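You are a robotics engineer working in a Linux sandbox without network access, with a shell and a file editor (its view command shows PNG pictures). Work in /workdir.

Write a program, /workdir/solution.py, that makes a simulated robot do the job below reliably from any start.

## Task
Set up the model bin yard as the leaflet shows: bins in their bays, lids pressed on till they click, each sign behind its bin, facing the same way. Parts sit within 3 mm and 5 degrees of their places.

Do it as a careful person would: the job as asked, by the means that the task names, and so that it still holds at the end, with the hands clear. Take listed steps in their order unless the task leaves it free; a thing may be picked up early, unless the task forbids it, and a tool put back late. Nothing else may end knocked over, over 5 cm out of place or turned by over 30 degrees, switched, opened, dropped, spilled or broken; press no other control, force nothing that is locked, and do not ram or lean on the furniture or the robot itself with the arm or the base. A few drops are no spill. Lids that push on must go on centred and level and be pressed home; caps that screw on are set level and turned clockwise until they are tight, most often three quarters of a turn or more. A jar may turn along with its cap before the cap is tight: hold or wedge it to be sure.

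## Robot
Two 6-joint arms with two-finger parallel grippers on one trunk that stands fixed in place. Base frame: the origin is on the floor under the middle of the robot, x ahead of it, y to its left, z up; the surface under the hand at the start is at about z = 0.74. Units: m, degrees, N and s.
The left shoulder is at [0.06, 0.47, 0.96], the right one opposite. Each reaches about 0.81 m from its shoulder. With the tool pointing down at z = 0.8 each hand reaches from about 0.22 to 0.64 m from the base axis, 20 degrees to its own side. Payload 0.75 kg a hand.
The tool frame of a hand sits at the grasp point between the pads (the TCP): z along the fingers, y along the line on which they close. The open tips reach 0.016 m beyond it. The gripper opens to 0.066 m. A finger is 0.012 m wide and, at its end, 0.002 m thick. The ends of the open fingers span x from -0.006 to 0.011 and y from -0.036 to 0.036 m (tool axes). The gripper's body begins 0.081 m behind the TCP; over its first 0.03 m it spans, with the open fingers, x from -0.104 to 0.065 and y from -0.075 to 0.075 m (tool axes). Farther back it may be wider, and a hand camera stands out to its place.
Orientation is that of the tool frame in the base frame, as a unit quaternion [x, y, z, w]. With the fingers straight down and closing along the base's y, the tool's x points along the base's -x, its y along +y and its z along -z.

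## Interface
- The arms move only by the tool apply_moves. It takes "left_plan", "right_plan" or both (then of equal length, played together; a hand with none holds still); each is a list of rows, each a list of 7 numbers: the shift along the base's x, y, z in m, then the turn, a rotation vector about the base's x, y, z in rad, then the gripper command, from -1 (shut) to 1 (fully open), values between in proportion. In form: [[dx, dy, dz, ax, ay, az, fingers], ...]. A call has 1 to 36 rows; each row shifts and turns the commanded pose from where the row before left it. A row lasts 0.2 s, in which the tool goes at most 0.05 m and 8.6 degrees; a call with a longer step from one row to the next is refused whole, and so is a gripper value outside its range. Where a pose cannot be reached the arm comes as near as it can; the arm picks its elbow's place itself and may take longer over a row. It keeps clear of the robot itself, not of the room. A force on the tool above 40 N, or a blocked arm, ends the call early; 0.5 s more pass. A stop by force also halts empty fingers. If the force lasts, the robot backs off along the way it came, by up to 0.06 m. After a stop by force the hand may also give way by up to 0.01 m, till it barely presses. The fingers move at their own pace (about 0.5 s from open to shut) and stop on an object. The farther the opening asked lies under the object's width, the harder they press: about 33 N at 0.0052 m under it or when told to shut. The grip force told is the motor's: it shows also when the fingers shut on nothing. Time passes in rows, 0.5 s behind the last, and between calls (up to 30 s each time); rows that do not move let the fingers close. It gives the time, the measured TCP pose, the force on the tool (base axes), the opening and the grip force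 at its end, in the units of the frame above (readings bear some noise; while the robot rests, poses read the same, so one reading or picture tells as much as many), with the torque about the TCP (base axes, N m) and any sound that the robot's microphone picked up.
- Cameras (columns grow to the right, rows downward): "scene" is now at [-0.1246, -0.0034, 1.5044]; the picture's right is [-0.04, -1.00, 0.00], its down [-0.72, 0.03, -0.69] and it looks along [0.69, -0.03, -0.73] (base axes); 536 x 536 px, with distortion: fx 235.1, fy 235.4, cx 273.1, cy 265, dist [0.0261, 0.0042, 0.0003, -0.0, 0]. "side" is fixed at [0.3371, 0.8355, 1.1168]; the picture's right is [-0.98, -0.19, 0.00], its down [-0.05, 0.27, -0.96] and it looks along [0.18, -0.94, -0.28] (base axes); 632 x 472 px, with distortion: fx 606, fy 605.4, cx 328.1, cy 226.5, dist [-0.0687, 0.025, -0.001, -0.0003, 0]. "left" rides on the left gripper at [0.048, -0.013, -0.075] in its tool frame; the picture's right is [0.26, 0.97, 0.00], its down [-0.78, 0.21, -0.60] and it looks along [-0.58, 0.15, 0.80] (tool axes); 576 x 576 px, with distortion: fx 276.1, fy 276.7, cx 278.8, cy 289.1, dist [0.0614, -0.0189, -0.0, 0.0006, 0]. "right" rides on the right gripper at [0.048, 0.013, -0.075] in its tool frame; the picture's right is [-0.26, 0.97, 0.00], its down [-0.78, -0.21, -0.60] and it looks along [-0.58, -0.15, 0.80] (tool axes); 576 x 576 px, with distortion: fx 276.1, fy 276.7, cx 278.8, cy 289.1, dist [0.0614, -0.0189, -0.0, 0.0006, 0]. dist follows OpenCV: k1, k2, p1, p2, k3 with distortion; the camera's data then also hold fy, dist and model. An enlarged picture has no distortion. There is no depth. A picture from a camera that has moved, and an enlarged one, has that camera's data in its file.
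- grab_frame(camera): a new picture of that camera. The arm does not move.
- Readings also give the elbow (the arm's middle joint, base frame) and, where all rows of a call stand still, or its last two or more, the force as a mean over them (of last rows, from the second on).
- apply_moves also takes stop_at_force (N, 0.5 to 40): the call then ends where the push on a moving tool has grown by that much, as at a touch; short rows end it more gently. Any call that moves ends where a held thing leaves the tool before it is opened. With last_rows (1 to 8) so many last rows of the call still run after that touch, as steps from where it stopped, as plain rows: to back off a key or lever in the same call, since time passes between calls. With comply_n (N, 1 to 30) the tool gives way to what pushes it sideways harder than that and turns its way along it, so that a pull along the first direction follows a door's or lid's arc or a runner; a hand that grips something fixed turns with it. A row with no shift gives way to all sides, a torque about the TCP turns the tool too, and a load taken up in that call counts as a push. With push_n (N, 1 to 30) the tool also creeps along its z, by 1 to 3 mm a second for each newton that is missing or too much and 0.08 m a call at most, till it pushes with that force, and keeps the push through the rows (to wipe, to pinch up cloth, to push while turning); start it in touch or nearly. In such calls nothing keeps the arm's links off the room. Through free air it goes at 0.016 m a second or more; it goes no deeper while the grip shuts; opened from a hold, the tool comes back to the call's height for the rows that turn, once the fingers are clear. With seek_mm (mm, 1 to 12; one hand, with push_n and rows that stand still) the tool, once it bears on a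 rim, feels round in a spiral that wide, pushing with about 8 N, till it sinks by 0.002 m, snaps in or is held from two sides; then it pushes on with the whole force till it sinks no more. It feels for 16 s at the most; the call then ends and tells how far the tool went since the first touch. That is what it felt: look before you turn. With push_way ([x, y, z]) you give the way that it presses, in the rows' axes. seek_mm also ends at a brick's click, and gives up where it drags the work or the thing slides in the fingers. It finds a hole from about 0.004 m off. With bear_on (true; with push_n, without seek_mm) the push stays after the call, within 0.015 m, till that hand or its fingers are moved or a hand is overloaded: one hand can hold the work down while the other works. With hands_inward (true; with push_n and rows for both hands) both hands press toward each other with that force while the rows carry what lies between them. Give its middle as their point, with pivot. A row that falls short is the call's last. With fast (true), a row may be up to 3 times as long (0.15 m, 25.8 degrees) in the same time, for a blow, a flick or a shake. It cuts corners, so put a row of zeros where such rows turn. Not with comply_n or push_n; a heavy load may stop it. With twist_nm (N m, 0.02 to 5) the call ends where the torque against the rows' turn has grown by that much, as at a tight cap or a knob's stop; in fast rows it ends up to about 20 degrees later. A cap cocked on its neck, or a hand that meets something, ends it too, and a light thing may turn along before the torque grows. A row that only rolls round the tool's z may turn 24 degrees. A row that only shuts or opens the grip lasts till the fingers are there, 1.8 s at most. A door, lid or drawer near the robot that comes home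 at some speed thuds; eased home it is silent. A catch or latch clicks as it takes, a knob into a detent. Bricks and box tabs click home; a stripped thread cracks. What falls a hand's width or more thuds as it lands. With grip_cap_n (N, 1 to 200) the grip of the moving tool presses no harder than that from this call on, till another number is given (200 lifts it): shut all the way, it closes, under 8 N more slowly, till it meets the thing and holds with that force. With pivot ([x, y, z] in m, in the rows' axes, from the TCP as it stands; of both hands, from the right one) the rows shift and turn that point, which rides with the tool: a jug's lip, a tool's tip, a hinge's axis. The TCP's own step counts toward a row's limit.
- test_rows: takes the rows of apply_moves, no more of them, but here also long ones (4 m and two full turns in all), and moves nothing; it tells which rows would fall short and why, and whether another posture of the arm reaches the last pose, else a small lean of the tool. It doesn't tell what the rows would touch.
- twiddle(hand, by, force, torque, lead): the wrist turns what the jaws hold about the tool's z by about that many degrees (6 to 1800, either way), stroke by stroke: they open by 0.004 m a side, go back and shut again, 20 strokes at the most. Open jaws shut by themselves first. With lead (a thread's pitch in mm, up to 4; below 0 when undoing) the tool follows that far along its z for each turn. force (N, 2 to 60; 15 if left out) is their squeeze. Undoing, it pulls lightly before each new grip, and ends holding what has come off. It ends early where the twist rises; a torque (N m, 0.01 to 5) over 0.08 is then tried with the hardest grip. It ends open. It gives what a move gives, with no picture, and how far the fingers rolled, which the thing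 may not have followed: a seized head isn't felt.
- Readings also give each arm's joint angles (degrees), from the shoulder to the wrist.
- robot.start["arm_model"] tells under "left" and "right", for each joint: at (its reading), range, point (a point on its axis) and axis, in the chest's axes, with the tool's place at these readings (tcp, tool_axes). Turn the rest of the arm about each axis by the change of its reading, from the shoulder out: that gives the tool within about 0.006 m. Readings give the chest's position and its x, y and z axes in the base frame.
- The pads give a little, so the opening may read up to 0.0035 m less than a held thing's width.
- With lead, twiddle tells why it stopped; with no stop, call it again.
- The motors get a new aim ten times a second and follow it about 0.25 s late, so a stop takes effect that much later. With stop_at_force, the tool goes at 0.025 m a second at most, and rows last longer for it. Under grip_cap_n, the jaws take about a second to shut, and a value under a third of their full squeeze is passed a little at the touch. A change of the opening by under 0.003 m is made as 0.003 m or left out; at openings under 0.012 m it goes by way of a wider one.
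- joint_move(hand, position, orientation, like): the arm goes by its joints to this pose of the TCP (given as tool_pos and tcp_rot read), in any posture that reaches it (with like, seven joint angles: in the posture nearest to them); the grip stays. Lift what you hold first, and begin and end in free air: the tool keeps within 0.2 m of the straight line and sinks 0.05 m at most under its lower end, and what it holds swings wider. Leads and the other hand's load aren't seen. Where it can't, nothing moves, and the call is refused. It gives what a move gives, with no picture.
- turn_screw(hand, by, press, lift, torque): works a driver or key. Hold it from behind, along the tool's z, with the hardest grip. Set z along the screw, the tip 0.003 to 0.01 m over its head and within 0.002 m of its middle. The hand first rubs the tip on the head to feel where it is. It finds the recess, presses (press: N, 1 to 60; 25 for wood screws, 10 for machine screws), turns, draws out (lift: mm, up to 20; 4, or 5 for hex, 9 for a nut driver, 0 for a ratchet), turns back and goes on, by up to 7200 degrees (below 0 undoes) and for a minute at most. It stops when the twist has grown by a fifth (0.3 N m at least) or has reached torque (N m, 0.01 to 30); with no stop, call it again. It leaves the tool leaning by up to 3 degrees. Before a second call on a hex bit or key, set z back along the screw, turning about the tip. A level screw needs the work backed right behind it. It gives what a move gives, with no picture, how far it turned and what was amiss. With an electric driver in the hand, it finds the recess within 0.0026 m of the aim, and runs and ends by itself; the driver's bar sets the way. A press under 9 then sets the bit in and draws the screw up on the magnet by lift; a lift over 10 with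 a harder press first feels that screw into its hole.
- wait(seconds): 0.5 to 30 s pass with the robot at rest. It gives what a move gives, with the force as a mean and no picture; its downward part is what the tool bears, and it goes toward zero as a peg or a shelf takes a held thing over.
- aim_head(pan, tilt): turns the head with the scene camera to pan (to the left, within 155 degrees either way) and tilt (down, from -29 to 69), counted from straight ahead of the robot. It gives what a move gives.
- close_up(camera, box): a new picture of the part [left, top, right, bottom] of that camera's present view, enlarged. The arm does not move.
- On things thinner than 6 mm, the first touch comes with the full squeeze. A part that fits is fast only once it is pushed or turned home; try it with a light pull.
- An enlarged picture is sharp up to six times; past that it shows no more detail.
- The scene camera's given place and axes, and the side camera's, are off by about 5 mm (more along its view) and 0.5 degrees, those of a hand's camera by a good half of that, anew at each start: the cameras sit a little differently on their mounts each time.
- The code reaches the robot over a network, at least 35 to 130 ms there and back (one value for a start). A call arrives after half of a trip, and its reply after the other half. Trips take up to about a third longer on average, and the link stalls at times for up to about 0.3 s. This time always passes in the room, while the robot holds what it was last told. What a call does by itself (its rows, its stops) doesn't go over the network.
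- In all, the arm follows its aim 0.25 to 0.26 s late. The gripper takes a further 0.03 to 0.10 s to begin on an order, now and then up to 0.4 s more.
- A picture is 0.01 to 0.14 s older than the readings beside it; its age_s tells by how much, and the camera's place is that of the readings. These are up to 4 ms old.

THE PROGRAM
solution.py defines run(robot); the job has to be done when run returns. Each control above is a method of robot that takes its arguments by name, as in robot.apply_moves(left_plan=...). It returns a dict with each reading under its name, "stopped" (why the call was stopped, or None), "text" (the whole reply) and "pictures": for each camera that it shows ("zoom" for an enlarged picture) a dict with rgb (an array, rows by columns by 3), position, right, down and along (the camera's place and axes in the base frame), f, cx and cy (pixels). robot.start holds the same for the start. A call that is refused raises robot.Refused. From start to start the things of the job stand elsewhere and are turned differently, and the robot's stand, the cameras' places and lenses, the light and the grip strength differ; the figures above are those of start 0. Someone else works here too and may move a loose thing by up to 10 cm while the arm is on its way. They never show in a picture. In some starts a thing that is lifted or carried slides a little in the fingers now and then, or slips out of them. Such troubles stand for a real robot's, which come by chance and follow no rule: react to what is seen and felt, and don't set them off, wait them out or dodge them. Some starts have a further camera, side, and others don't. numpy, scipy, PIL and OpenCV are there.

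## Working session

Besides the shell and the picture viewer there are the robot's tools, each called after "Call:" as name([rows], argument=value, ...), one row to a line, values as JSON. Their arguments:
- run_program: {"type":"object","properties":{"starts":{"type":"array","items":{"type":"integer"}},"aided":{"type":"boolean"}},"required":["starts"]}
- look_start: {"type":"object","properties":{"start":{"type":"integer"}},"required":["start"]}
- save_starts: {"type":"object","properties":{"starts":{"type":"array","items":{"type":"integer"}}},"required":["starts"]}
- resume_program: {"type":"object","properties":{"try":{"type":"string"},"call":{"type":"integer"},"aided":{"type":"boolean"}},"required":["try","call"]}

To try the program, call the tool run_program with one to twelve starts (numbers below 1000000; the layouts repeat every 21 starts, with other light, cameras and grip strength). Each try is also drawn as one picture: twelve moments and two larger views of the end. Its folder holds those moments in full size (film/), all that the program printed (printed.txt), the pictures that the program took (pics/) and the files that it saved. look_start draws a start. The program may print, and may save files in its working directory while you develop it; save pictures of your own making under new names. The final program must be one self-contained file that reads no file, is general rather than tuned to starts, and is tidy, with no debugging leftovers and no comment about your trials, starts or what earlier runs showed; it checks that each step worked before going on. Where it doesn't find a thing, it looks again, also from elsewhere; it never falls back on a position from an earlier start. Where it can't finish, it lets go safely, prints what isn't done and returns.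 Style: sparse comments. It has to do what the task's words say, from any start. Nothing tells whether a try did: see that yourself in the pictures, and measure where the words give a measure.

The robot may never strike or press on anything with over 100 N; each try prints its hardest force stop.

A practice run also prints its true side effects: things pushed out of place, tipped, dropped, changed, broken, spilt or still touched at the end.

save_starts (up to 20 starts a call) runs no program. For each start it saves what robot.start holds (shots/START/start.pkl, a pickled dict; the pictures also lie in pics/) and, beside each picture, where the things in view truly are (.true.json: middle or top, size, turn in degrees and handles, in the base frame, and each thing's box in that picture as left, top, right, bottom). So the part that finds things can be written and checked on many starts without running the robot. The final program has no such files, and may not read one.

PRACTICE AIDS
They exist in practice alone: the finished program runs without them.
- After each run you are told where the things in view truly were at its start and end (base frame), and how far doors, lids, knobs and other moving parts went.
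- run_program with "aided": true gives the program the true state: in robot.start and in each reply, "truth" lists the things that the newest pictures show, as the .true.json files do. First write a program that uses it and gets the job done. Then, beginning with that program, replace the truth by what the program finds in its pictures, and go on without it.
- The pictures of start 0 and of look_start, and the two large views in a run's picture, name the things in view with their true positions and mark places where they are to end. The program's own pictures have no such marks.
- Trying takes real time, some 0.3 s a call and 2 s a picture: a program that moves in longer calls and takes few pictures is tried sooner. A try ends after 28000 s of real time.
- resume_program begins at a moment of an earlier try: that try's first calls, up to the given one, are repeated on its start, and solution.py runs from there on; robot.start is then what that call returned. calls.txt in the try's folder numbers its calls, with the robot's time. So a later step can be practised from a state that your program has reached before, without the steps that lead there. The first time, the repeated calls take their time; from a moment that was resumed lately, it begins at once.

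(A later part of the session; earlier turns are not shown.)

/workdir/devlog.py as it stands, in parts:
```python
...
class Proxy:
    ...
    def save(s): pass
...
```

```bash
cd /workdir && cat src/i_job.py
```

```text
# ---------------------------------------------------------------- the job

# where the base has to stand for an arm to work on it
STATIONS = {'left': flat(0.325, 0.15, TABLE, -90 * DEG), 'right': flat(0.325, -0.15, TABLE, -90 * DEG)}
# upward force in N at which a part surely bears on something
BLOCKED = 20


class Job:
    def __init__(self, robot):
        self.robot = robot
        self.arms = [Arm(robot, side) for side in STATIONS]
        self.sight = Sight(robot, self.arms)
        self.base, self.parts = self.sight.base, self.sight.parts
        self.known = []

    def fly(self, arm, goal):
        if not arm.follow(pick_flight(arm, goal, self.sight.points(arm.held))):
            raise Trouble(f'the {arm.side} arm was stopped on its way')

    def park(self, *arms):
        for arm in arms:
            rest = shifted(arm.rest, -0.13 * UP) if arm.held else arm.rest
            if norm(gap(arm.tool, rest)[:3]) > 0.03:
                self.fly(arm, rest)

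    def use(self, arm):
        self.park(*(other for other in self.arms if other is not arm))

    def by_distance(self, point):
        return sorted(self.arms, key=lambda arm: norm(arm.shoulder - point))

    def lookouts(self, arm, target, height=0.93):
        return viewpoints(arm, target, height + (0.1 if arm.held else 0))

    # looking about

    def study_base(self, looks, arm=None):
        """Looks at the base from several sides."""
        if arm is None or not self.lookouts(arm, self.base.centre()):
            arm = self.by_distance(self.base.centre())[0]
        self.use(arm)
        good = 0
        for T in self.lookouts(arm, self.base.centre()):
            self.fly(arm, T)
            good += self.sight.see_base(arm, self.sight.look(arm), 25 if good else 50) is not None
            if good == looks:
                break
        if not good:
            raise Trouble('the base is not where it was')
        if good > 1 and arm not in self.known:
            self.known.append(arm)

    def search(self, thing):
        """Looks over the table with the hands' cameras, first where the thing was last."""
        targets = [np.array([x, y, TABLE]) for y in (0.45, 0.15, -0.15, -0.45) for x in (0.35, 0.6)]
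        if thing.last_seen is not None:
            targets = sorted([thing.last_seen, *targets], key=lambda target: norm(target - thing.last_seen))
        for target in targets:
            arm = self.by_distance(target)[0]
            self.use(arm)
            for T in self.lookouts(arm, target, 0.98)[:2]:
                self.fly(arm, T)
                view, hands = self.sight.look(arm), fingers_at(arm.tool, arm.width)
                if self.sight.find_base(view, hands) if thing is self.base else self.sight.find_part(view, thing, hands) > 0.5:
                    return
        raise Trouble(f'the {thing.name} is not to be seen')

    def survey(self):
        self.park(*self.arms)
        if not self.sight.find_base(self.sight.overview()):
            self.search(self.base)
        self.study_base(1 if self.known else 3)
        self.sight.mend_scene_camera()
        self.sight.find_parts()
        self.sight.map_floor()

    # gripping

    def seize(self, arm, thing, grasp):
        arm.grip(0, grip_cap_n=100)
        trace('grip', thing.name, arm.width, (gap(arm.tool, thing.T @ grasp.T) / UNITS).round(1))
        if abs(arm.width - grasp.width) > 4.5 * MM:
            self.let_go(arm, grasp.opening)
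            raise Trouble(f'the fingers missed the {thing.name}')
        arm.held, arm.held_width = thing, min(arm.width, grasp.width)
        arm.in_hand, arm.held_over = inv(arm.tool) @ thing.T, False

    def let_go(self, arm, opening):
        arm.release(opening)
        arm.travel([backed(arm.tool, 0.05)])

    def approach(self, arm, thing, grasp):
        """Brings the open hand close before the thing; False if it lies otherwise than the grasp was planned for."""
        sight, planned = self.sight, thing.T
        if abs(arm.width - grasp.opening) > 2 * MM:
            arm.grip(grasp.opening)
        self.fly(arm, backed(planned @ grasp.T, 0.05))
        for number in range(5):
            before, view = thing.T, sight.look(arm)
            if thing is self.base:
                sight.need_base(arm, view)
            elif not sight.see_loose(arm, view, thing, 0 if number else 40):
                thing.not_at.append(thing.T)
                thing.lose()
                raise Trouble(f'the {thing.name} is not where it was')
            elif not number:
                sight.see_neighbours(arm, view, thing)
            change, close = gap(planned, thing.T), backed(thing.T @ grasp.T, 0.035)
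            if norm(change[:3]) > 0.018 or norm(change[3:]) > 10 * DEG or arm.margin(thing.T @ grasp.T) < 0:
                return False
            aside = at(inv(close), arm.tool[:3, 3])[:2]
            if number and norm(gap(before, thing.T)[:3]) < 4 * MM and norm(aside) < 4.5 * MM:
                return True
            arm.settle(close, 4 * MM, 2) if number else arm.travel([close])
        raise Trouble(f'the hand does not settle before the {thing.name}')

    def clasp(self, arm, thing, grasp):
        arm.travel([thing.T @ grasp.T], 0.012)
        arm.settle(thing.T @ grasp.T, 1.5 * MM, 2)
        self.seize(arm, thing, grasp)

    # moving the base

    def bring_base(self, station):
        """Slides the base over the table to the station."""
        sight, base = self.sight, self.base
        riders = [part for part in self.parts if part.home]
        loose = [part for part in self.parts if not part.home]
        for _ in range(9):
            off = gap(base.T, station)
            trace('base off', off / UNITS)
            if norm(off[:2]) < 0.025 and abs(off[5]) < 8 * DEG:
                return
            route = slide_route(sight.space, base.T, station, max(0.6, at(base.T, base.shape.V)[:, 0].max() + 0.015))
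            carried = at(inv(base.T), sight.points(base, *loose))
            arm, grasp, count = pick_slide(self.arms, route, carried, sight.points(base, *riders))
            trace('slide', arm.side, at(grasp.T, FINGERTIP) / MM, grasp.T[:3, 2], count, len(route))
            self.use(arm)
            if arm not in self.known:
                self.study_base(3, arm)
            if self.approach(arm, base, grasp):
                self.clasp(arm, base, grasp)
                self.drag(arm, grasp, route[:count])
                self.study_base(1, arm)
        raise Trouble('the base does not come within reach')

    def drag(self, arm, grasp, route):
        sight, base = self.sight, self.base
        tip, lift = at(grasp.T, FINGERTIP), grasp.lift
        arm.brace()

        def hold(T, lag, lift):
            # with part of its weight taken off the table, the base follows the hand
            tool = T @ about(tip, np.r_[0, 0, 0, UP * lag]) @ grasp.T
            return shifted(tool, UP * lift * norm((tool[:3, 3] - arm.shoulder)[:2]) ** 2)

        try:
            arm.bear([hold(base.T, 0, lift)], 0.005)
            for stretch in np.array_split(route[1:], (len(route) + 3) // 5) + [route[-1:]]:
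                off = gap(base.T @ grasp.T, arm.tool)
                lift -= 4 * max(0, off[2] - 3 * MM)
                goals = [hold(T, off[5], lift) for T in stretch]
                if min(map(arm.margin, goals)) < -DEG or abs(off[5]) > 18 * DEG:
                    break
                free = arm.bear(goals, 0.011)
                if not sight.track_base(arm) or not free:
                    break
            arm.bear([hold(base.T, gap(base.T @ grasp.T, arm.tool)[5] / 2, 0)], 0.005)
        except Trouble as trouble:
            print(trouble)
            trace('TROUBLE', trouble)
        self.let_go(arm, grasp.opening)
        sight.forget_base()

    # placing a part

    def take(self, arm, part, grasp):
        self.clasp(arm, part, grasp)
        arm.in_hand[1, 3] -= at(inv(arm.tool), part.centre())[1]
        part.taken_from, part.not_at = arm.tool @ arm.in_hand, []
        arm.travel([shifted(arm.tool, UP * 0.033)], 0.011)
        self.sight.see_held(arm, self.sight.look(arm), spread(2, 2, 4, 3))

    def aim(self, arm, prior):
        """Looks at the base and at the held part; gives the base's pose as seen."""
        view, part = self.sight.look(arm), arm.held
        base = self.sight.need_base(arm, view)
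        # close over its bin, a lid's edges are easily mixed up with the bin's
        over_bin = part.kind == 'lid' and gap(part.place(base), part.T)[2] < 0.021
        if not (over_bin and self.sight.unmoved(arm, view, prior)):
            self.sight.see_held(arm, view, prior)
        return base

    def line_up(self, arm, part, base):
        """Brings the held part just over its place, and gives that place."""
        goal = part.place(base)
        for _ in range(4):
            above = shifted(goal @ ENTRIES[part.kind], UP * (DEPTHS[part.kind] + 0.007))
            if arm.margin(above @ inv(arm.in_hand)) < 0:
                raise Trouble(f'the place of the {part.name} is out of reach')
            arm.settle(above @ inv(arm.in_hand), 1.5 * MM, 2)
            goal = part.place(self.aim(arm, spread(1, 1, 1, 1)))
            off = gap(goal @ ENTRIES[part.kind], part.T)
            trace('above', (off / UNITS).round(1))
            if norm(off[:2]) < 3.5 * MM and norm(off[3:]) < 1.8 * DEG:
                break
        return goal

    def lower(self, arm, goal, depth, entry, feel):
        """Lowers the held part into an opening of that depth; False if it stays up on the rim."""
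        def off(T):
            return gap(T, arm.tool @ arm.in_hand)

        def on_rim():
            return off(goal)[2] > depth - min(2.7 * MM, depth / 4) and not arm.held.clicked

        for height in np.array([6, 4.5, 4, 3.5, 5, 3.5]) * MM:
            if arm.force[2] > BLOCKED or (norm(off(entry)[:2]) < 0.7 * MM and off(entry)[2] < depth + 8 * MM):
                break
            arm.nudge(shifted(entry, UP * (depth + height)) @ inv(arm.in_hand))
            trace('hover', (off(entry) / UNITS).round(1))
        for _ in range(2):
            if on_rim() and arm.force[2] < BLOCKED:
                arm.nudge(shifted(arm.tool, UP * (depth - 4.5 * MM - off(goal)[2])))
                trace('enter', (off(entry) / UNITS).round(1), arm.force)
        if on_rim() and feel:
            arm.push(7, seek_mm=5)
            trace('sought', (off(entry) / UNITS).round(1), arm.force)
        if on_rim():
            return False
        for _ in range(1 if arm.held.kind == 'lid' else 4):
            if off(goal)[2] > 1.5 * MM and arm.force[2] < 12:
                arm.nudge(shifted(goal, UP * max(0, off(goal)[2] - 9 * MM)) @ inv(arm.in_hand))
                trace('down', (off(goal) / UNITS).round(1), arm.force)
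        return True

    def press(self, arm, lid, base, leeway):
        """Presses the lid, if it lies centred and level, till it clicks."""
        off = gap(lid.place(base), lid.T)
        for newtons in (18, 24, 30) if norm(off[:2]) < leeway and norm(off[3:]) < 5 * DEG else ():
            if not lid.clicked:
                arm.push(newtons)
                trace('pressed', newtons, 'snap' * lid.clicked, (gap(lid.place(self.base.T), arm.tool @ arm.in_hand) / UNITS).round(1), arm.force)
        return lid.clicked

    def put(self, arm, part, goal):
        """Takes the held part to its place, seats it, lets go and looks whether it sits right."""
        depth, is_lid = DEPTHS[part.kind], part.kind == 'lid'
        self.fly(arm, shifted(goal, UP * (depth + 0.022)) @ inv(arm.in_hand))
        for number in range(8):
            goal = self.line_up(arm, part, self.aim(arm, spread(2, 2, 3, 2)))
            feel = number in (3, 6)
            # a lid sinks in so little that only a press tells for sure
            if self.lower(arm, goal, depth, goal @ ENTRIES[part.kind], feel) or (is_lid and feel):
                base = self.aim(arm, spread(1.5, 1.5, 2, 1))
                trace('seen', (gap(part.place(base), part.T) / UNITS).round(1))
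                if self.press(arm, part, base, min(2.6 + 0.6 * number, 4) * MM) if is_lid else part.seated(base, 3 * DEG):
                    break
            arm.travel([shifted(arm.tool, UP * (depth + 0.012 - gap(goal, arm.tool @ arm.in_hand)[2]))], 0.008)
        else:
            raise Trouble(f'the {part.name} does not go in')
        part.T = arm.tool @ arm.in_hand
        self.let_go(arm, arm.held_width + 0.012)
        self.judge(arm, part)
        trace('PLACED', part.name, part.home, (gap(part.place(self.base.T), part.T) / UNITS).round(1))

    def judge(self, arm, part):
        """Looks whether the part is done."""
        view = self.sight.look(arm)
        in_view = inv(arm.tool) @ part.T
        base = self.sight.need_base(arm, view)
        if not self.sight.see(arm, view, part, spread(2, 2, 2, 2), poses=[part.place(base), arm.tool @ in_view], sure=0.9):
            part.lose()
            raise Trouble(f'the {part.name} is not seen in its place')
        part.home = part.seated(base) and (part.clicked or part.kind != 'lid')
        trace('judged', (gap(part.place(base), part.T) / UNITS).round(1))
        if part.home:
            part.T = part.place(self.base.T)

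    def leave(self, arm, goal):
        """Sets the held part down on the table, or a sign back into its holder."""
        part = arm.held
        depth = DEPTHS['sign'] if part.kind == 'sign' and lean_of(goal) < 20 * DEG else 0
        self.fly(arm, shifted(goal, UP * (depth + 0.02)) @ inv(arm.in_hand))
        for number in range(3):
            self.sight.see(arm, self.sight.look(arm), part, spread(2, 2, 3, 2))
            arm.settle(shifted(goal, UP * (depth + 0.007)) @ inv(arm.in_hand))
            if not depth or self.lower(arm, goal, depth, goal, number > 0):
                break
        arm.settle(shifted(goal, -UP * MM) @ inv(arm.in_hand), 1.5 * MM, 2)
        part.T = arm.tool @ arm.in_hand
        self.let_go(arm, min(OPEN, arm.held_width + 0.016))
        trace('LEFT', part.name, miss(part))

    # the order of work

    def worker(self, todo):
        """The arm to go on with; the base is brought to it."""
        def effort(arm):
            off = gap(self.base.T, STATIONS[arm.side])
            ready = norm(off[:2]) < 0.035 and abs(off[5]) < 12 * DEG
            return min(norm(part.centre() - arm.shoulder) for part in todo) - 0.14 * ready, ready

        arm = min(self.arms, key=effort)
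        if not effort(arm)[1]:
            self.bring_base(STATIONS[arm.side])
            self.study_base(3, arm)
        return arm

    def step(self, todo):
        """Takes one of the parts a step nearer to its place."""
        sight, arm = self.sight, self.worker(todo)
        ways = [(*pick_grasp(arm, part, part.T, part.places(self.base.T), sight.points(part)), part) for part in todo]
        _, grasp, goal, part = top(ways)
        direct = grasp is not None
        if not direct:
            part = min(todo, key=lambda each: len(each.failed_holds))
            points = sight.points(part)
            arm, grasp, goal = pick_stopover(arm, self.by_distance(part.centre()), part, part.places(self.base.T),
                                             free_spots(arm, sight.space, points), points)
        trace('TAKE', part.name, direct, top(ways)[0], grasp.T[:3, 2], grasp.width)
        self.use(arm)
        if arm not in self.known:
            self.study_base(3, arm)
        try:
            if self.approach(arm, part, grasp):
                if norm(gap(part.T, part.place(self.base.T))[:3]) < 0.01:
                    self.judge(arm, part)
                if not part.home:
                    self.take(arm, part, grasp)
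                    self.put(arm, part, goal) if direct else self.leave(arm, goal)
        except Trouble:
            part.failed_holds.append(grasp.T)
            raise

    def missing(self):
        """The parts of the first step that isn't done."""
        left = [part for part in self.parts if not part.home]
        return [part for part in left if part.kind == left[0].kind]

    def deliver(self, arm):
        """Deals with a part that is still in the hand after a mishap."""
        part = arm.held
        goal = part.place(self.base.T)
        if part in self.missing() and not arm.held_over and reach_for(arm, goal @ inv(arm.in_hand), 0.045) > 2:
            arm.held_over = True
            self.use(arm)
            self.put(arm, part, goal)
        else:
            self.leave(arm, part.taken_from)

    def build(self):
        for arm in self.arms:
            if arm.held:
                self.deliver(arm)
        for _ in range(40):
            todo = self.missing()
            if not todo:
                return
            seen = [part for part in todo if part.T is not None]
            self.step(seen) if seen else self.search(todo[0])

    def withdraw(self):
        """Gets the hands up and away from whatever they were at."""
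        for arm in self.arms:
            if arm.tool[2, 3] < 0.95:
                if arm.held in (None, self.base) or arm.held.clicked:
                    arm.release(max(arm.width + 0.012, 0.03))
                arm.travel([arm.raised(arm.tool, arm.tool[2, 3] + 0.04)], 0.012)

    def finish(self):
        self.withdraw()
        for arm in self.arms:
            if arm.held:
                self.leave(arm, arm.held.taken_from)
        self.park(*self.arms)

    def attempt(self, *stages):
        """Runs the stages in turn; False if anything goes wrong in one of them."""
        try:
            for stage in stages:
                stage()
        except Exception as trouble:
            print(trouble)
            trace('TROUBLE', trouble, '' if isinstance(trouble, Trouble) else 'CRASH ' + __import__('traceback').format_exc()[-900:])
            return False
        return True

    def work(self):
        for _ in range(14):
            if self.attempt(self.withdraw, self.survey):
                if not self.missing():
                    break
                self.attempt(self.build)
        any(self.attempt(self.finish) for _ in range(3))
        left = [part.name for part in self.parts if not part.home]
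        print('Not done: ' + ', '.join(left) if left else 'The bin yard is set up.')


def run(robot):
    Job(robot).work()
```

```bash
cd /workdir && cat src/e_arm.py && cat src/g_sight.py
```

```text
# ---------------------------------------------------------------- arms

UPPER, FOREARM, HAND = np.array([0.06, 0, 0.3]), 0.3, 0.1997
LIMITS = np.array([[-150, 150], [-100, 66], [36, 168], [-160, 160], [14, 120], [-165, 165]]) * DEG
# how far each joint's aim runs ahead before the joint follows
PLAY = np.array([0.16, 0.74, 0.37, 0.22, 0.24, 0.19]) * DEG
# likely size of an arm's errors: joint offsets, its stand's place and turn, its hand's place and turn
ERRORS = np.r_[np.array([1.2, 0.8, 0.8, 2.5, 2, 2.5]) * DEG, np.array([1.5, 1.5, 3]) * MM, np.array([0.4, 0.4, 0.1]) * DEG,
               np.ones(3) * MM, np.ones(3) * 0.4 * DEG]
OPEN = 0.066


class Trouble(Exception):
    """A step did not work out."""


def tool_turn(heading, tilt=0.0, lean=0.0):
    """Fingers down and the camera looking along the heading; tilt swings the tips that way, lean to the side."""
    return rz(heading) @ rx(lean) @ ry(np.pi - tilt)


class Arm:
    """Poses are where the tool truly is, as far as the errors of the readings are known."""

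    def __init__(self, robot, side):
        self.robot, self.side = robot, side
        self.shoulder = np.array([0.06, 0.47 if side == 'left' else -0.47, 0.9601])
        self.rest = pose((0.33, 1.06 * self.shoulder[1], 1.05), tool_turn(0))
        self.error = np.zeros(len(ERRORS))
        self.slack, self.ahead = np.zeros(6), np.zeros(6)
        self.fingers = 1.0
        self.held = self.in_hand = self.held_width = None
        self.held_over = False
        self.note(robot.start)

    def note(self, reply):
        R = Rotation.from_quat(reply[self.side + '_tcp_rot']).as_matrix()
        self.q = self.solve(pose(reply[self.side + '_tool_pos'], R))
        self.width = reply[self.side + '_gripper_width']
        self.force = np.array(reply[self.side + '_ft_force'])

    def forward(self, q):
        R = rz(q[0]) @ ry(q[1])
        elbow = self.shoulder + R @ UPPER
        R = R @ ry(q[2])
        wrist = elbow + FOREARM * R[:, 2]
        R = R @ rz(q[3]) @ ry(q[4]) @ rz(q[5])
        return pose(wrist + HAND * R[:, 2], R)

    def solve(self, T):
        x, y, z = T[:3, 3] - HAND * T[:3, 2] - self.shoulder
        a = norm(UPPER)
        bend = np.arccos(np.clip((x * x + y * y + z * z - a * a - FOREARM ** 2) / (2 * a * FOREARM), -1, 1))
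        rise = np.arctan2(np.hypot(x, y), z) - np.arctan2(FOREARM * np.sin(bend), a + FOREARM * np.cos(bend))
        crank = np.arctan2(UPPER[0], UPPER[2])
        swing = np.arctan2(y, x)
        W = (rz(swing) @ ry(rise + bend)).T @ T[:3, :3]
        return np.array([swing, rise - crank, bend + crank, np.arctan2(W[1, 2], W[0, 2]),
                         np.arccos(np.clip(W[2, 2], -1, 1)), np.arctan2(W[2, 1], -W[2, 0])])

    def true(self, q, error=None):
        e = self.error if error is None else error
        return about(self.shoulder, e[6:12]) @ self.forward(q + e[:6]) @ about(np.zeros(3), e[12:])

    def joints(self, T):
        e = self.error
        return self.solve(inv(about(self.shoulder, e[6:12])) @ T @ inv(about(np.zeros(3), e[12:]))) - e[:6]

    @property
    def tool(self):
        return self.true(self.q)

    def error_slopes(self):
        T = self.tool
        return np.array([gap(T, self.true(self.q, self.error + d)) for d in np.eye(len(ERRORS)) * 1e-4]).T / 1e-4

    def leeway(self, q):
        """How far the joints would be from their limits."""
        return np.minimum(q - LIMITS[:, 0], LIMITS[:, 1] - q).min()

    def margin(self, T):
        return self.leeway(self.joints(T))

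    def send(self, postures, short=True, **options):
        """Moves the joints' aims as the postures differ from the present one; False if something stopped that."""
        before = self.q
        poses = [self.forward(q) for q in [before, *postures]]
        steps = []
        for A, B in zip(poses, poses[1:]):
            step = gap(A, B)
            n = int(max(norm(step[:3]) / 0.048, norm(step[3:]) / (8.3 * DEG))) + 1
            steps += [step / n] * n
        for first in range(0, len(steps), 36):
            rows = [[*map(float, step), self.fingers] for step in steps[first:first + 36]]
            reply = self.robot.apply_moves(**{self.side + '_plan': rows}, **options)
            self.note(reply)
            if self.held and self.held.kind == 'lid' and 'snap' in str(reply.get('heard')):
                self.held.clicked = True
            odd = [l for l in reply['text'].split('\n') if not l.startswith(('t:', 'left', 'right', 'chest', 'head', 'truth', 'stops so'))]
            if odd:
                trace('   !', str(odd)[:400])
            if reply['stopped']:
                break
        if short:
            self.slack = np.clip(self.slack + postures[-1] - self.q, -PLAY - 0.08 * DEG, PLAY + 0.08 * DEG)
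        else:
            for step in np.diff([before, *postures], axis=0):
                self.slack = np.clip(self.slack + step, -PLAY, PLAY)
        self.ahead = self.ahead + postures[-1] - self.q
        if reply['stopped']:
            self.slack, self.ahead = np.zeros(6), np.zeros(6)
        if self.held and (self.width < self.held_width - 6 * MM or 'left the tool' in str(reply['stopped'])):
            lost, self.held = self.held, None
            lost.T = self.tool @ self.in_hand if lost.kind != 'base' else lost.T
            raise Trouble(f'the {lost.name} slipped out')
        return not reply['stopped']

    def line(self, goals, stride=0.03, start=None):
        """Postures that take the tool on straight lines through the goals."""
        postures = []
        for A, B in zip([self.tool if start is None else start, *goals], goals):
            step = gap(A, B)
            n = int(max(norm(step[:3]) / stride, norm(step[3:]) / (5 * DEG))) + 1
            postures += [self.joints(moved(A, t * step)) for t in np.arange(1, n + 1) / n]
        return postures

    def swing(self, goals):
        """Postures that take the joints evenly from one goal to the next."""
        postures = [self.q]
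        for goal in goals:
            a, b = postures[-1], self.joints(goal)
            n = int(max(norm(gap(self.true(a), goal)[:3]) / 0.032, np.abs(b - a).max() / (7.5 * DEG))) + 1
            postures += list(np.linspace(a, b, n + 1)[1:])
        return postures[1:]

    def raised(self, T, height):
        """The pose lifted to at least that height, and drawn in as far as the reach demands."""
        lifted = shifted(T, UP * max(0, height - T[2, 3]))
        inward = (self.shoulder - T[:3, 3]) * [1, 1, 0]
        options = [shifted(lifted, share * inward) for share in np.arange(0, 0.3, 0.02)]
        return max(options, key=lambda each: min(self.margin(each), 2 * DEG))

    def follow(self, postures, **options):
        """Goes through the postures, with each joint's aim ahead by its play."""
        lead, aims = -self.slack, []
        for q, step in zip(postures, np.diff([self.q, *postures], axis=0)):
            lead = np.clip(lead + self.slack + 4 * step, -PLAY, PLAY) - self.slack
            aims.append(q + lead)
        return self.send(aims, len(aims) < 3, **options)

    def travel(self, goals, stride=0.03, **options):
        postures = self.line(goals, stride)
        return self.follow(postures, **options) if len(postures) > 2 else self.nudge(goals[-1], **options)

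    def brace(self):
        """Call while nothing bears on the tool, before the moves made with bear."""
        self.ahead = self.slack.copy()

    def bear(self, goals, stride):
        """Aims at the goals like a spring, however far something holds the tool back."""
        aim = self.q + self.ahead - self.slack
        return self.follow([q + self.slack - self.ahead for q in self.line(goals, stride, self.true(aim))])

    def nudge(self, goal, **options):
        """A short move that first takes up the play of the joints, so that they start together."""
        wanted = self.joints(goal) - self.q
        weight = np.tanh(wanted / (0.12 * DEG))
        taut = self.q + weight * PLAY - np.abs(weight) * self.slack
        return self.send([taut + share * wanted for share in (0, 0.3, 0.65, 1)], **options)

    def settle(self, goal, within=1.5 * MM, tries=4):
        for _ in range(tries):
            off = gap(self.tool, goal)
            if norm(off[:3]) < within and norm(off[3:]) < 1.5 * DEG:
                return
            self.travel([goal])

    def push(self, newtons, **options):
        self.send([self.q] * 6, push_n=newtons, push_way=[0, 0, -1], **options)
        self.slack = np.zeros(6)

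    def grip(self, width, **options):
        self.fingers = float(np.clip(2 * width / OPEN - 1, -1, 1))
        self.send([self.q], **options)

    def release(self, width=OPEN):
        self.held = None
        self.grip(width)


# ---------------------------------------------------------------- keeping track of things

STRAY = spread(0.35, 0.35, 0.1, 0.1)


class Sight:
    """Knows where things are, and learns the arms' errors from pictures of the base."""

    def __init__(self, robot, arms):
        self.robot, self.arms = robot, arms
        self.base = Thing('base', 'brown')
        self.parts = [Thing(kind, colour) for kind in ('bin', 'lid', 'sign') for colour in COLUMNS]
        self.covariance = np.diag(np.square(np.r_[ERRORS, ERRORS, 0.01, 0.01, 2 * DEG]))
        self.scene_fix = np.eye(4)
        self.casts, self.mounts, self.read_mounts = {}, {}, {}
        self.scene = self.plan = self.space = None
        for arm in arms:
            self.mount_camera(arm, robot.start['pictures'][arm.side])

    def mount_camera(self, arm, picture):
        """Finds from the fingertips how the hand's camera sits."""
        view = View(picture)
        prior = spread(3, 3, 0.3, 0.3)
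        fit = refine(view, fingers_at(arm.tool, arm.width), view.T[:3, 3], prior, reaches=(30, 22, 16, 10, 6, 3, 2))
        self.casts[arm.side] = view.cast
        self.read_mounts[arm.side] = inv(arm.tool) @ view.T
        self.mounts[arm.side] = inv(fit.D @ arm.tool) @ view.T

    def bodies(self, *without):
        return [thing.body() for thing in [self.base, *self.parts] if thing.T is not None and thing not in without]

    def points(self, *without):
        things = [thing for thing in [self.base, *self.parts] if thing.T is not None and thing not in without]
        return np.vstack([np.zeros((0, 3))] + [at(thing.T, thing.skin) for thing in things])

    def move_base(self, T):
        T = flat(*T[:2, 3], TABLE, yaw_of(T))
        for part in self.parts:
            if part.home:
                part.T = T @ inv(self.base.T) @ part.T
        self.base.T = T

    def forget_base(self):
        self.covariance[-3:, -3:] += np.diag(np.square([0.015, 0.015, 4 * DEG]))

    def zoom(self, camera, wide, point, radius):
        (u, v), depth = wide.project(point)
        half = float(np.clip(wide.f[0] * radius / max(depth, 0.02), wide.size[0] / 12, wide.size[0] / 3))
        u, v = np.clip([u, v], half, wide.size - half)
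        box = [float(u - half), float(v - half), float(u + half), float(v + half)]
        view = View(self.robot.close_up(camera=camera, box=box)['pictures']['zoom'], wide.cast)
        view.T = wide.T
        return view

    def overview(self):
        wide = View(self.robot.grab_frame(camera='scene')['pictures']['scene'])
        self.scene = wide.T, [wide] + [self.zoom('scene', wide, (0.52, y, TABLE), 0.28) for y in (0.38, -0.38, 0)]
        return self.lay_out()

    def lay_out(self):
        T, views = self.scene
        for view in views:
            view.T = self.scene_fix @ T
        self.plan = None
        self.plan = plan_view(views[0], views[1:])
        return self.plan

    def find_base(self, view, hands=()):
        base = self.base
        others = self.bodies(base) + list(hands)
        best = find(view, base, [] if base.T is None else [base.T], others)
        if best[0] < 0.8:
            best = top([best, find(view, base, guesses(view, base, [pose((0, 0, TABLE))], others, 6), others)])
        trace('find base', round(best[0], 2))
        if best[0] > 0.5:
            self.move_base(best[1])
            self.forget_base()
        return best[0] > 0.5

    def find_part(self, view, part, hands=(), fallen=True):
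        """Searches the view for the part: in its place, standing about, or fallen over."""
        others = self.bodies(part) + list(hands)
        best = find(view, part, part.places(self.base.T)[:1] + ([] if part.T is None else [part.T]), others)
        for rests, odds in ((part.rests[:1], 1), (part.rests[1:], fallen * (0.75 if part.taken_from is None else 0.95))):
            if best[0] < 0.75 * odds:
                score, T = find(view, part, guesses(view, part, [shifted(T, UP * BOARD) for T in rests], others, 10), others)
                best = top([best, (odds * score, T)])
        part.T = best[1] if best[0] > 0.5 else None
        trace('survey', part.name, round(best[0], 2), miss(part))
        return best[0]

    def find_parts(self):
        """Checks the parts against the latest plan view, and searches for those that have moved."""
        held = [arm.held for arm in self.arms]
        for part in self.parts:
            if part.T is not None and part not in held:
                like = likeness(self.plan, part, part.T, self.bodies(part))
                trace('check', part.name, round(like, 2))
                if not part.home and like < 0.7:
                    like, T = find(self.plan, part, [part.T], self.bodies(part))
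                    part.T = T if like > 0.65 else part.T
                    trace('refit', round(like, 2), miss(part))
                if like < (0.35 if part.home else 0.65):
                    part.lose()
        scores = {part: self.find_part(self.plan, part, fallen=False) for part in self.parts if part.T is None}
        # what was partly hidden shows better once the things before it are known
        for part in scores:
            if scores[part] < 0.7:
                self.find_part(self.plan, part)

    def map_floor(self):
        self.space = floor_space(self.plan, self.bodies(*(part for part in self.parts if not part.home)))

    def mend_scene_camera(self):
        """Corrects the scene camera's place so that the latest plan view shows the base where the hands saw it."""
        fit = locate(self.plan, [self.base.body()], self.plan.T[:3, 3], spread(5, 6, 0.5, 0.5), self.bodies(self.base), 24, 1)
        trace('mend', fit.share, fit.count, fit.step / UNITS)
        if fit.good():
            self.scene_fix = inv(fit.D) @ self.scene_fix
            self.lay_out()

    def look(self, arm):
        view = View(self.robot.grab_frame(camera=arm.side)['pictures'][arm.side], self.casts[arm.side])
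        self.casts[arm.side] = view.cast
        q = arm.solve(view.T @ inv(self.read_mounts[arm.side]))
        arm.slack, arm.ahead, arm.q = arm.slack + arm.q - q, arm.ahead + arm.q - q, q
        self.attach(arm, view)
        return view

    def attach(self, arm, view):
        view.T = arm.tool @ self.mounts[arm.side]
        if arm.held and arm.held is not self.base:
            arm.held.T = arm.tool @ arm.in_hand

    def see_base(self, arm, view, reach=0):
        """The base's pose as the hand's picture shows it; improves the knowledge of the arm's errors."""
        base, centre = self.base, arm.tool[:3, 3]
        first = self.arms.index(arm) * len(ERRORS)
        G = np.zeros((6, len(self.covariance)))
        G[:, first:first + len(ERRORS)] = -arm.error_slopes()
        G[:2, -3:-1] = np.eye(2)
        G[:, -1] = np.r_[np.cross(UP, centre - base.T[:3, 3]), UP]
        kept = self.covariance.copy()
        kept[-3:, -3:] += np.diag(np.square([0.3 * MM, 0.3 * MM, 0.1 * DEG]))
        loose = kept.copy()
        loose[-3:, -3:] += np.diag(np.square([0.015, 0.015, 4 * DEG]))
        prior = G @ loose @ G.T + STRAY
        others = self.bodies(base) + fingers_at(arm.tool, arm.width)
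        fit = locate(view, [base.body()], centre, prior, others, reach, 0.75)
        trace('  base', arm.side, round(fit.share, 2), fit.count, (fit.step / UNITS).round(1))
        if not fit.good(0.7, 25 if arm.held and not reach else 60):
            return None
        pull = (fit.information + np.linalg.inv(prior)) @ fit.step
        for P in (kept, loose):
            stiffness = np.linalg.inv(G @ P @ G.T + STRAY)
            after = np.linalg.inv(fit.information + stiffness)
            step = after @ pull
            if step @ stiffness @ step < 25:
                break
        gain = P @ G.T @ stiffness
        change = gain @ step
        self.covariance = P - gain @ (np.linalg.inv(stiffness) - after) @ gain.T
        seen = inv(arm.tool) @ fit.D @ base.T
        for number, each in enumerate(self.arms):
            each.error = each.error + change[number * len(ERRORS):(number + 1) * len(ERRORS)]
        self.move_base(flat(*(base.T[:2, 3] + change[-3:-1]), TABLE, yaw_of(base.T) + change[-1]))
        self.attach(arm, view)
        trace('    ->', miss(base), (arm.error[:6] / DEG).round(1))
        return arm.tool @ seen

    def track_base(self, arm):
        """Finds the held base again, which turns between the fingers as it drags on the table."""
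        view, tip = self.look(arm), at(arm.tool, FINGERTIP)
        best = (0, arm.tool @ arm.in_hand)
        for angle in (0, -6, 6, -12, 12, -18, 18, -24, 24):
            self.move_base(about(tip, np.r_[0, 0, 0, UP * angle * DEG]) @ arm.tool @ arm.in_hand)
            others = self.bodies(self.base) + fingers_at(arm.tool, arm.width)
            fit = refine(view, [self.base.body()], tip, spread(6, 2, 0.5, 5), others, reaches=(22, 14, 8, 5, 3, 2))
            if fit.good(0.6, 50) and fit.share > best[0]:
                best = fit.share, fit.D @ self.base.T
            if best[0] > 0.85:
                break
        self.move_base(best[1])
        self.forget_base()
        trace('  track', round(best[0], 2), angle, miss(self.base), arm.width, arm.force, (gap(arm.tool @ arm.in_hand, self.base.T) / UNITS).round(1))
        arm.in_hand = inv(arm.tool) @ self.base.T
        return best[0] > 0

    def need_base(self, arm, view):
        for reach in (0, 50):
            if (seen := self.see_base(arm, view, reach)) is not None:
                return seen
        raise Trouble('the base is not where it was')

    def see(self, arm, view, part, prior, reach=0, poses=None, sure=0.75):
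        """Fits a part to the hand's picture, from its pose as known or from each of the poses in turn."""
        others = self.bodies(part) + fingers_at(arm.tool, arm.width)
        found = []
        for T in poses or [part.T]:
            fit = locate(view, [part.body(T)], part.centre(T), prior, others, reach, 0.6)
            like = likeness(view, part, fit.D @ T, others)
            trace('  ', part.name, round(fit.share, 2), fit.count, round(like, 2), (fit.step / UNITS).round(1))
            quality = fit.share * like * fit.good(0.42, 25)
            found.append((quality * wheel_odds(view, part, fit.D @ T, others), quality, fit.D @ T))
            if quality > 0.5 and fit.share > sure:
                break
        _, quality, T = top(found)
        if quality < 0.3:
            return 0
        part.T = T
        trace('    ->', miss(part))
        if arm.held is part:
            arm.in_hand = inv(arm.tool) @ part.T
        return quality

    def see_loose(self, arm, view, part, reach):
        """Fits a part that lies about, which may be turned, tilted or farther off than thought."""
        before = part.T
        quality = self.see(arm, view, part, spread(6, 3, 0.7, 4), reach, part.twins(before), 1)
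        if quality < 0.5:
            first = part.T
            if self.see(arm, view, part, spread(12, 8, 8, 10), 70, part.twins(before), 1) > 1.1 * quality:
                return True
            part.T = first
        return quality > 0

    def see_neighbours(self, arm, view, part):
        for other in self.parts:
            if other is not part and other.T is not None and not other.home and norm(other.centre() - part.centre()) < 0.15:
                before = other.T
                shown = view.inside(view.project(other.centre())[0], 30)
                if shown and self.see(arm, view, other, spread(6, 2, 0.5, 3), 40) < 0.5:
                    other.T = before

    def unmoved(self, arm, view, prior):
        """Whether the held part's pose as known fits the picture about as well as any other."""
        part = arm.held
        others = self.bodies(part) + fingers_at(arm.tool, arm.width)
        known = refine(view, [part.body()], part.centre(), spread(0.1, 0.1, 0.1, 0.1), others, reaches=(2,))
        best = locate(view, [part.body()], part.centre(), prior, others, 0, 0.6)
        trace('   unmoved', round(known.share, 2), round(best.share, 2), (best.step / UNITS).round(1))
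        return known.good(0.5) and best.share < known.share + 0.18

    def see_held(self, arm, view, prior):
        """Fits the held part, which may have swung between the fingertips."""
        part, tool = arm.held, arm.tool
        tip = at(tool, FINGERTIP)
        poses = [about(tip, np.r_[0, 0, 0, tool[:3, 1] * angle * DEG]) @ part.T for angle in (0, -10, 10, -22, 22)]
        quality = self.see(arm, view, part, prior)
        if quality < 0.42 and not self.see(arm, view, part, spread(5, 5, 6, 4), 30, [part.T, *poses]) and not quality:
            raise Trouble(f'the {part.name} is not seen in the hand')
```

```bash
cd /workdir && grep -n "TAKE\|grip\|TROUBLE\|PLACED\|LEFT\|slide\|base off" runs/030_start281/trace.txt | cut -c1-200 | head -70; sed -n 180,200p runs/030_start281/calls.txt | cut -c1-220
```

```text
21:[12 19s] base off [-197.915  286.895    0.       0.       0.    -110.407]
22:[12 19s] slide right [-20.     58.     28.333] [ 0.     0.276 -0.961] 25 38
27:[21 45s] grip base 0.031 [-1.7 -1.7 -0.8  0.   0.4  0.2]
32:[31 58s] base off [-162.781  244.745    0.       0.       0.     -91.117]
33:[31 58s] slide right [20.    58.    28.333] [ 0.     0.276 -0.961] 23 34
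38:[37 68s] grip base 0.0314 [-1.  -1.   0.4 -0.2  0.1  0.3]
43:[47 81s] base off [-133.602  247.37     0.       0.       0.     -76.715]
44:[47 81s] slide left [-20.     58.     27.667] [ 0.5    0.121 -0.858] 30 30
53:[57 102s] base off [-142.806  259.626    0.       0.       0.     -75.704]
54:[57 102s] slide right [20.    58.    25.667] [ 0.     0.139 -0.99 ] 19 30
59:[66 120s] grip base 0.0291 [ 1.   0.8  0.9  0.4 -0.  -0.1]
64:[76 134s] base off [-102.565  231.845    0.       0.       0.     -48.99 ]
65:[76 134s] slide left [-20.     58.     26.667] [ 0.259  0.134 -0.957] 25 25
70:[85 151s] grip base 0.0294 [ 0.5 -0.9  1.7 -0.1 -0.3 -0.2]
79:[103 169s] base off [-3.556 12.389  0.     0.     0.    -3.648]
86:[109 181s] TAKE green bin True 23.622552292414667 [ 0.     0.174 -0.985] 0.047
96:[112 186s] TAKE green bin True 23.60184043847623 [ 0.     0.174 -0.985] 0.047
111:[118 198s] grip green bin 0.0464 [-0.2  0.9  0.4 -0.   0.1  0.1]
140:[133 214s] PLACED green bin True [0. 0. 0. 0. 0. 0.]
141:[133 214s] TAKE blue bin True 20.024995379256282 [ 0.    -0.342 -0.94 ] 0.047
149:[136 222s] TAKE yellow bin True 21.00422608205894 [ 0.    -0.259 -0.966] 0.047
162:[143 235s] grip yellow bin 0.0464 [ 0.4 -0.4  1.  -0.2 -0.6 -0. ]
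190:[159 258s] PLACED yellow bin True [0. 0. 0. 0. 0. 0.]
191:[159 258s] TAKE blue bin True 14.342493320180626 [-0.066 -0.342 -0.937] 0.04766666666666666
208:[170 274s] grip blue bin 0.0461 [-0.5 -1.7  1.5 -0.1 -0.   0.1]
233:[182 290s] PLACED blue bin True [0. 0. 0. 0. 0. 0.]
234:[182 290s] TAKE red bin True 0.5877059337541404 [ 0.226 -0.574 -0.787] 0.049666666666666665
245:[190 304s] grip red bin 0.0512 [-0.   1.1 -0.3  0.2 -0.2  0.1]
249:[193 308s] TROUBLE the red bin slipped out 
282:[202 319s] TROUBLE the red bin cannot be taken 
300:[211 358s] TROUBLE the red bin cannot be taken 
321:[220 395s] TROUBLE the red bin cannot be taken 
342:[229 432s] TROUBLE the red bin cannot be taken 
363:[238 469s] TROUBLE the red bin cannot be taken 
381:[247 506s] TROUBLE the red bin cannot be taken 
399:[256 542s] TROUBLE the red bin cannot be taken 
417:[265 578s] TROUBLE the red bin cannot be taken 
438:[274 613s] TROUBLE the red bin cannot be taken 
457:[283 649s] TROUBLE the red bin cannot be taken 
475:[292 684s] TROUBLE the red bin cannot be taken 
493:[301 720s] TROUBLE the red bin cannot be taken 
513:[310 757s] TROUBLE the red bin cannot be taken 
180 288.7 s apply_moves
181 290.1 s apply_moves
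182 290.2 s grab_frame
183 292.5 s apply_moves
184 296.4 s apply_moves
185 296.5 s grab_frame
186 299.5 s apply_moves
187 299.6 s grab_frame
188 301.6 s apply_moves
189 303.0 s apply_moves
190 304.5 s apply_moves
191 305.9 s apply_moves
192 305.9 s grab_frame
193 308.3 s apply_moves
194 309.3 s apply_moves
195 310.8 s apply_moves
196 314.6 s apply_moves
197 314.6 s grab_frame
198 314.8 s close_up
199 314.9 s close_up
200 315.0 s close_up
```

```bash
cd /workdir && sed -n 232,284p runs/030_start281/trace.txt | cut -c1-200; ls runs/030_start281/pics | sed -n 1,400p | grep png | awk -F_ '$1>=215 && $1<=240'
```

```text
[182 290s] judged [ 1.5  0.1  0.  -0.4 -0.7  0. ]
[182 290s] PLACED blue bin True [0. 0. 0. 0. 0. 0.]
[182 290s] TAKE red bin True 0.5877059337541404 [ 0.226 -0.574 -0.787] 0.049666666666666665
[185 296s]    red bin 0.75 135 0.87 [-3.4  0.6  1.4  0.6  0.3 -0.3]
[185 296s]    red bin 0.66 123 0.84 [-0.9 -2.6  0.3 -0.9 -0.6 -1.8]
[185 296s]    red bin 0.76 117 0.84 [-2.7 -0.7  1.   0.2 -0.1 -1.1]
[185 296s]    red bin 0.7 117 0.87 [-1.1 -2.4  0.4 -1.  -0.4 -1.1]
[185 296s]     -> 
[187 300s]    red bin 0.65 126 0.86 [ 0.3 -0.3 -0.2 -0.   0.  -0.3]
[187 300s]    red bin 0.56 114 0.83 [ 2.8 -2.6 -1.  -1.2 -1.2 -1.6]
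[187 300s]    red bin 0.64 108 0.83 [ 1.  -1.2 -0.5 -0.2 -0.5 -0.6]
[187 300s]    red bin 0.59 107 0.86 [ 2.4 -2.4 -1.  -1.5 -0.7 -0.7]
[187 300s]     -> 
[190 304s] grip red bin 0.0512 [-0.   1.1 -0.3  0.2 -0.2  0.1]
[192 306s]    red bin 0.71 180 0.87 [-2.1 -0.4 -0.2  1.7 -5.1 -0.1]
[192 306s]     -> 
[193 308s]    ! ['stopped in row 5 (left hand): the held thing left the tool; the commanded pose is now the measured one']
[193 308s] TROUBLE the red bin slipped out 
[200 315s] find base 0.88
[202 319s]   base left 0.95 401 [17.1 -8.6  0.1 -0.   0.  -1.1]
[202 319s]     ->  [-0.4 -0.2 -0.8 -1.  -2.1 -1. ]
[202 319s] mend 0.8760217983651226 643 [-10.782   0.335   2.884  -0.052   0.166   1.113]
[202 319s] check blue bin 0.9
[202 319s] check yellow bin 0.89
[202 319s] check red bin 0.0
[202 319s] refit 0.0 
[202 319s] check green bin 0.88
[202 319s] check blue lid 0.63
[202 319s] refit 0.9 
[202 319s] check yellow lid 0.63
[202 319s] refit 0.91 
[202 319s] check red lid 0.58
[202 319s] refit 0.88 
[202 319s] check green lid 0.57
[202 319s] refit 0.54 
[202 319s] check blue sign 0.24
[202 319s] refit 0.31 
[202 319s] check yellow sign 0.24
[202 319s] refit 0.29 
[202 319s] check red sign 0.22
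[202 319s] refit 0.35 
[202 319s] check green sign 0.24
[202 319s] refit 0.31 
[202 319s] survey red bin 0.37 
[202 319s] survey green lid 0.92 
[202 319s] survey blue sign 0.71 
[202 319s] survey yellow sign 0.71 
[202 319s] survey red sign 0.85 
[202 319s] survey green sign 0.81 
[202 319s] survey red bin 0.63 
[202 319s] TROUBLE the red bin cannot be taken 
[209 354s] find base 0.91
[211 358s]   base left 0.97 514 [-0.3  0.2  0.1  0.   0.   0. ]
217_left.png
220_left.png
225_left.png
230_scene.png
231_zoom.png
232_zoom.png
233_zoom.png
235_left.png
240_scene.png
```

```bash
cd /workdir && cat src/d_parts.py; cat t/rep.py | head -60
```

```text
# ---------------------------------------------------------------- the parts of the model

# Each part has its origin under its middle, x to the right and y to the back, as the leaflet shows it.
COLUMNS = {'blue': -123, 'yellow': -41, 'red': 41, 'green': 123}
SLAB, WALL, WALL_Y = 18, 40, 58
# how deep a part sinks in from the rim, and its y and z on the base then
DEPTHS = {'bin': 9 * MM, 'lid': 5 * MM, 'sign': 20 * MM}
PLACES = {'bin': (-18.1, 9), 'lid': (-18.1, 81), 'sign': (WALL_Y, 20)}
# how far aside, how far up and how leaning a part that sits in its place may look
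SEATS = {'bin': (4 * MM, 2.7 * MM, 4 * DEG), 'lid': (6 * MM, 7 * MM, 12 * DEG), 'sign': (7 * MM, 2.7 * MM, 6 * DEG)}
# a bin enters a little too far back: its wheels roll it into the bay
ENTRIES = {'bin': pose((0, 2.5 * MM, 0)), 'lid': np.eye(4), 'sign': np.eye(4)}


def base_shape():
    shape = Shape()
    shape.solid(block(336, 144, 0, SLAB), 'dark')
    shape.outline(ring(336, 144, SLAB), 'plain', sides=(1, 2, 3))
    shape.solid(block(336, 28, SLAB, WALL, y=WALL_Y), 'brown')
    shape.outline(ring(336, 28, WALL, y=WALL_Y), 'plain')
    half = [(21.25, -40.4), (21.25, -10), (26.8, -10), (26.8, 11.8)]
    bay = half + [(-x, y) for x, y in half[::-1]]
    for column in COLUMNS.values():
        shape.outline([(column + x, y, SLAB) for x, y in bay], 'dark')
        shape.outline(ring(74, 16, SLAB + 0.4, 0, column, -58), 'light')
        shape.outline(ring(10.7, 10.7, WALL, 0, column, WALL_Y), 'dark')
    return shape


def bin_shape(colour):
    shape = Shape()
    shape.solid(np.vstack([ring(40, 42, 0, 4), ring(50, 52, 75.5, 4.5), ring(49, 51, 76, 4)]), colour)
    shape.outline(ring(45, 47, 76, 2.7), 'plain')
    shape.solid(block(33.5, 3.4, 68, 71.4, y=32), colour)
    angles = np.linspace(0, 2 * np.pi, 14, endpoint=False)
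    for side in (1, -1):
        shape.solid([(side * x, 19 + 10 * np.cos(a), 10 + 10 * np.sin(a)) for x in (21.4, 25.7) for a in angles], 'black')
    return shape


def lid_shape(colour):
    shape = Shape()
    shape.solid(block(44, 46, 0, 4))
    shape.solid(block(53, 55, 4, 12, 1.8), colour)
    shape.solid(block(30, 12, 10, 24, 2), colour)
    shape.outline(ring(52, 54, 11.5), 'plain')
    shape.outline(ring(29, 11, 23.5), 'plain')
    return shape


def sign_shape(colour):
    shape = Shape()
    shape.solid(np.vstack([ring(7.6, 7.6, 0), ring(10, 10, 1.6), ring(10, 10, 84)]), 'plain')
    shape.solid(block(46, 12, 84, 130, 1.1), colour)
    shape.outline([(x, -6.15, 107 + y) for x, y, _ in ring(37.1, 37.1, 0, 2.5)], 'pale')
    return shape


def finger_shape(side):
    shape = Shape()
    corners = [(8.6, 0, 16.6), (8.6, 1.6, 16.6), (-1.2, -0.1, 16.4), (-26.1, 6.6, -55), (22, 4, -55),
               (19.4, 22.8, -35), (-10, 22.8, -35)]
    shape.solid(np.array(corners) * [1, side, 1], 'black')
    shape.solid(block(54, 66, -95, -27, 12, x=5, y=side * 39))
    return shape


FINGERS = {side: finger_shape(side) for side in (1, -1)}
FINGERTIP = np.array([3.7, 0, 16.4]) * MM


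def fingers_at(tool, width):
    return [(shape, tool @ pose((0, side * width / 2, 0))) for side, shape in FINGERS.items()]


def hand_shape():
    shape = Shape()
    shape.solid(block(80, 150, -115, -81))
    shape.solid(block(66, 50, -145, -81, x=-71))
    shape.solid(block(34, 56, -100, -62, x=51))
    shape.solid(block(90, 90, -250, -115))
    return shape


HAND_BODY = hand_shape()


SHAPES = {'base': lambda colour: base_shape(), 'bin': bin_shape, 'lid': lid_shape, 'sign': sign_shape}
# the ways down, in its own frame, with which a thing can lie on the table; standing comes first
DOWNS = {'base': [-UP], 'bin': [-UP, (1, 0, 0), (-1, 0, 0), (0, 1, 0), (0, -1, 0), UP],
         'lid': [-UP, (1, 0, 0), (0, 1, 0), UP, (0, 1, 1)], 'sign': [-UP, (0, 1, 0), (0, -1, 0), (1, 0, 0), (-1, 0, 0)]}


class Thing:
    def __init__(self, kind, colour):
        self.kind, self.colour = kind, colour
        self.name = 'base' if kind == 'base' else f'{colour} {kind}'
        self.shape = SHAPES[kind](colour)
        self.middle = next(self.shape.V[ids] for ids, _, tint in self.shape.solids if tint == colour).mean(0)
        self.skin = self.shape.skin()
        self.rests = [self.rest(down) for down in DOWNS[kind]]
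        self.T = self.last_seen = self.taken_from = None
        self.home = self.clicked = False
        self.failed_holds, self.not_at = [], []

    def rest(self, down):
        """Its pose when it lies that way on a floor at height 0."""
        planes = ConvexHull(self.shape.V).equations
        face = planes[np.argmax(planes[:, :3] @ down / -(planes @ [*self.middle, 1]))]
        R = Rotation.align_vectors([-UP], [face[:3]])[0].as_matrix()
        return pose(-face[3] * UP - R @ self.middle * [1, 1, 0], R)

    def lose(self):
        self.last_seen, self.T, self.home = self.centre(), None, False

    def refuted(self, T):
        """Whether a close look has shown that it does not lie so."""
        return any(norm(self.centre(T) - self.centre(other)) < 0.012 and T[2, :3] @ other[2, :3] > 0.9 for other in self.not_at)

    def body(self, T=None):
        return self.shape, self.T if T is None else T

    def centre(self, T=None):
        return at(self.T if T is None else T, self.middle)

    def foot(self, T=None):
        return at(self.T if T is None else T, self.shape.V)[:, 2].min()

    def twins(self, T):
        """The pose and those that are easily mistaken for it."""
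        turns = {'base': [0], 'bin': [0, 90, 180, 270], 'lid': [0, 90], 'sign': [0, 180]}[self.kind]
        return [T @ flat(0, 0, 0, angle * DEG) for angle in turns]

    def places(self, base):
        """The poses in which it is at home on a base in that pose."""
        T = base @ pose(np.array([COLUMNS[self.colour], *PLACES[self.kind]]) * MM)
        return [T, T @ flat(0, 0, 0, np.pi)] if self.kind == 'lid' else [T]

    def place(self, base):
        return min(self.places(base), key=lambda T: norm(gap(T, self.T)[3:]))

    def seated(self, base, strain=0.0):
        off, (aside, up, lean) = gap(self.place(base), self.T), SEATS[self.kind]
        return norm(off[:2]) < aside and abs(off[2]) < up and norm(off[3:5]) < lean + strain and abs(off[5]) < 5 * DEG
"""rep.py run used|new call call ...: replays and draws the state after these looks"""
import sys,devlog,glob,numpy as np,pickle
from dbg import draw,sheet
run,which=sys.argv[1:3]; want=set(map(int,sys.argv[3:]))
rp=devlog.Replay(run)
src=open(rp.dir+'/core_used.py' if which=='used' else '/workdir/core.py').read()
ns={'__name__':'core'}; exec(compile(src,'core_used.py','exec'),ns)
ims=[]; pend={}; state={}
class P:
    def __init__(s): s.start=rp.start; s.Refused=rp.Refused; s.truth={}; s.calls=[0]; s.t=0; devlog.Proxy.keep(s,rp.start)
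    def __getattr__(s,name):
        def call(**k):
            if name!='close_up' and pend:
                sight,arm,view,i=pend.pop('v')
                state[i]=dict(view=view.__dict__|{'maps':{}},things={t.name:t.T for t in [sight.base]+sight.parts},tool=arm.tool,width=arm.width)
                ims.append(draw(view,ns['Edges'](view,sight.bodies(),ns['fingers_at'](arm.tool,arm.width)),scale=1.5))
            if want and rp.i>=max(want) and name!='close_up': raise devlog.End('done')
            r=getattr(rp,name)(**k); s.calls.append(0); devlog.Proxy.keep(s,r); return r
        return call
p=P(); f=open('/tmp/trace.txt','w')
ns['trace']=lambda *a:print(f'[{rp.i}]',*a,file=f,flush=True); ns['miss']=lambda th:devlog.miss(p,th,ns)
look=ns['Sight'].look
def look2(s,arm):
    v=look(s,arm)
    if rp.i in want: pend['v']=(s,arm,v,rp.i)
    return v
ns['Sight'].look=look2
try: ns['run'](p)
except devlog.End as e: print(e)
if ims: sheet(ims,min(len(ims),2 if len(ims)<5 else 3),size=800 if len(ims)<5 else 640)
pickle.dump(state,open('/tmp/state.pkl','wb'))
```

```bash
cd /workdir && ./py - <<'EOF'
from PIL import Image
ims=[Image.open(f'runs/030_start281/pics/{n}').convert('RGB').resize((700,700)) for n in ('217_left.png','220_left.png','225_left.png','235_left.png')]
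W=Image.new('RGB',(1400,1400))
for i,im in enumerate(ims): W.paste(im,((i%2)*700,(i//2)*700))
W.save('/tmp/m.png')
EOF
```

```text
(no output)
```

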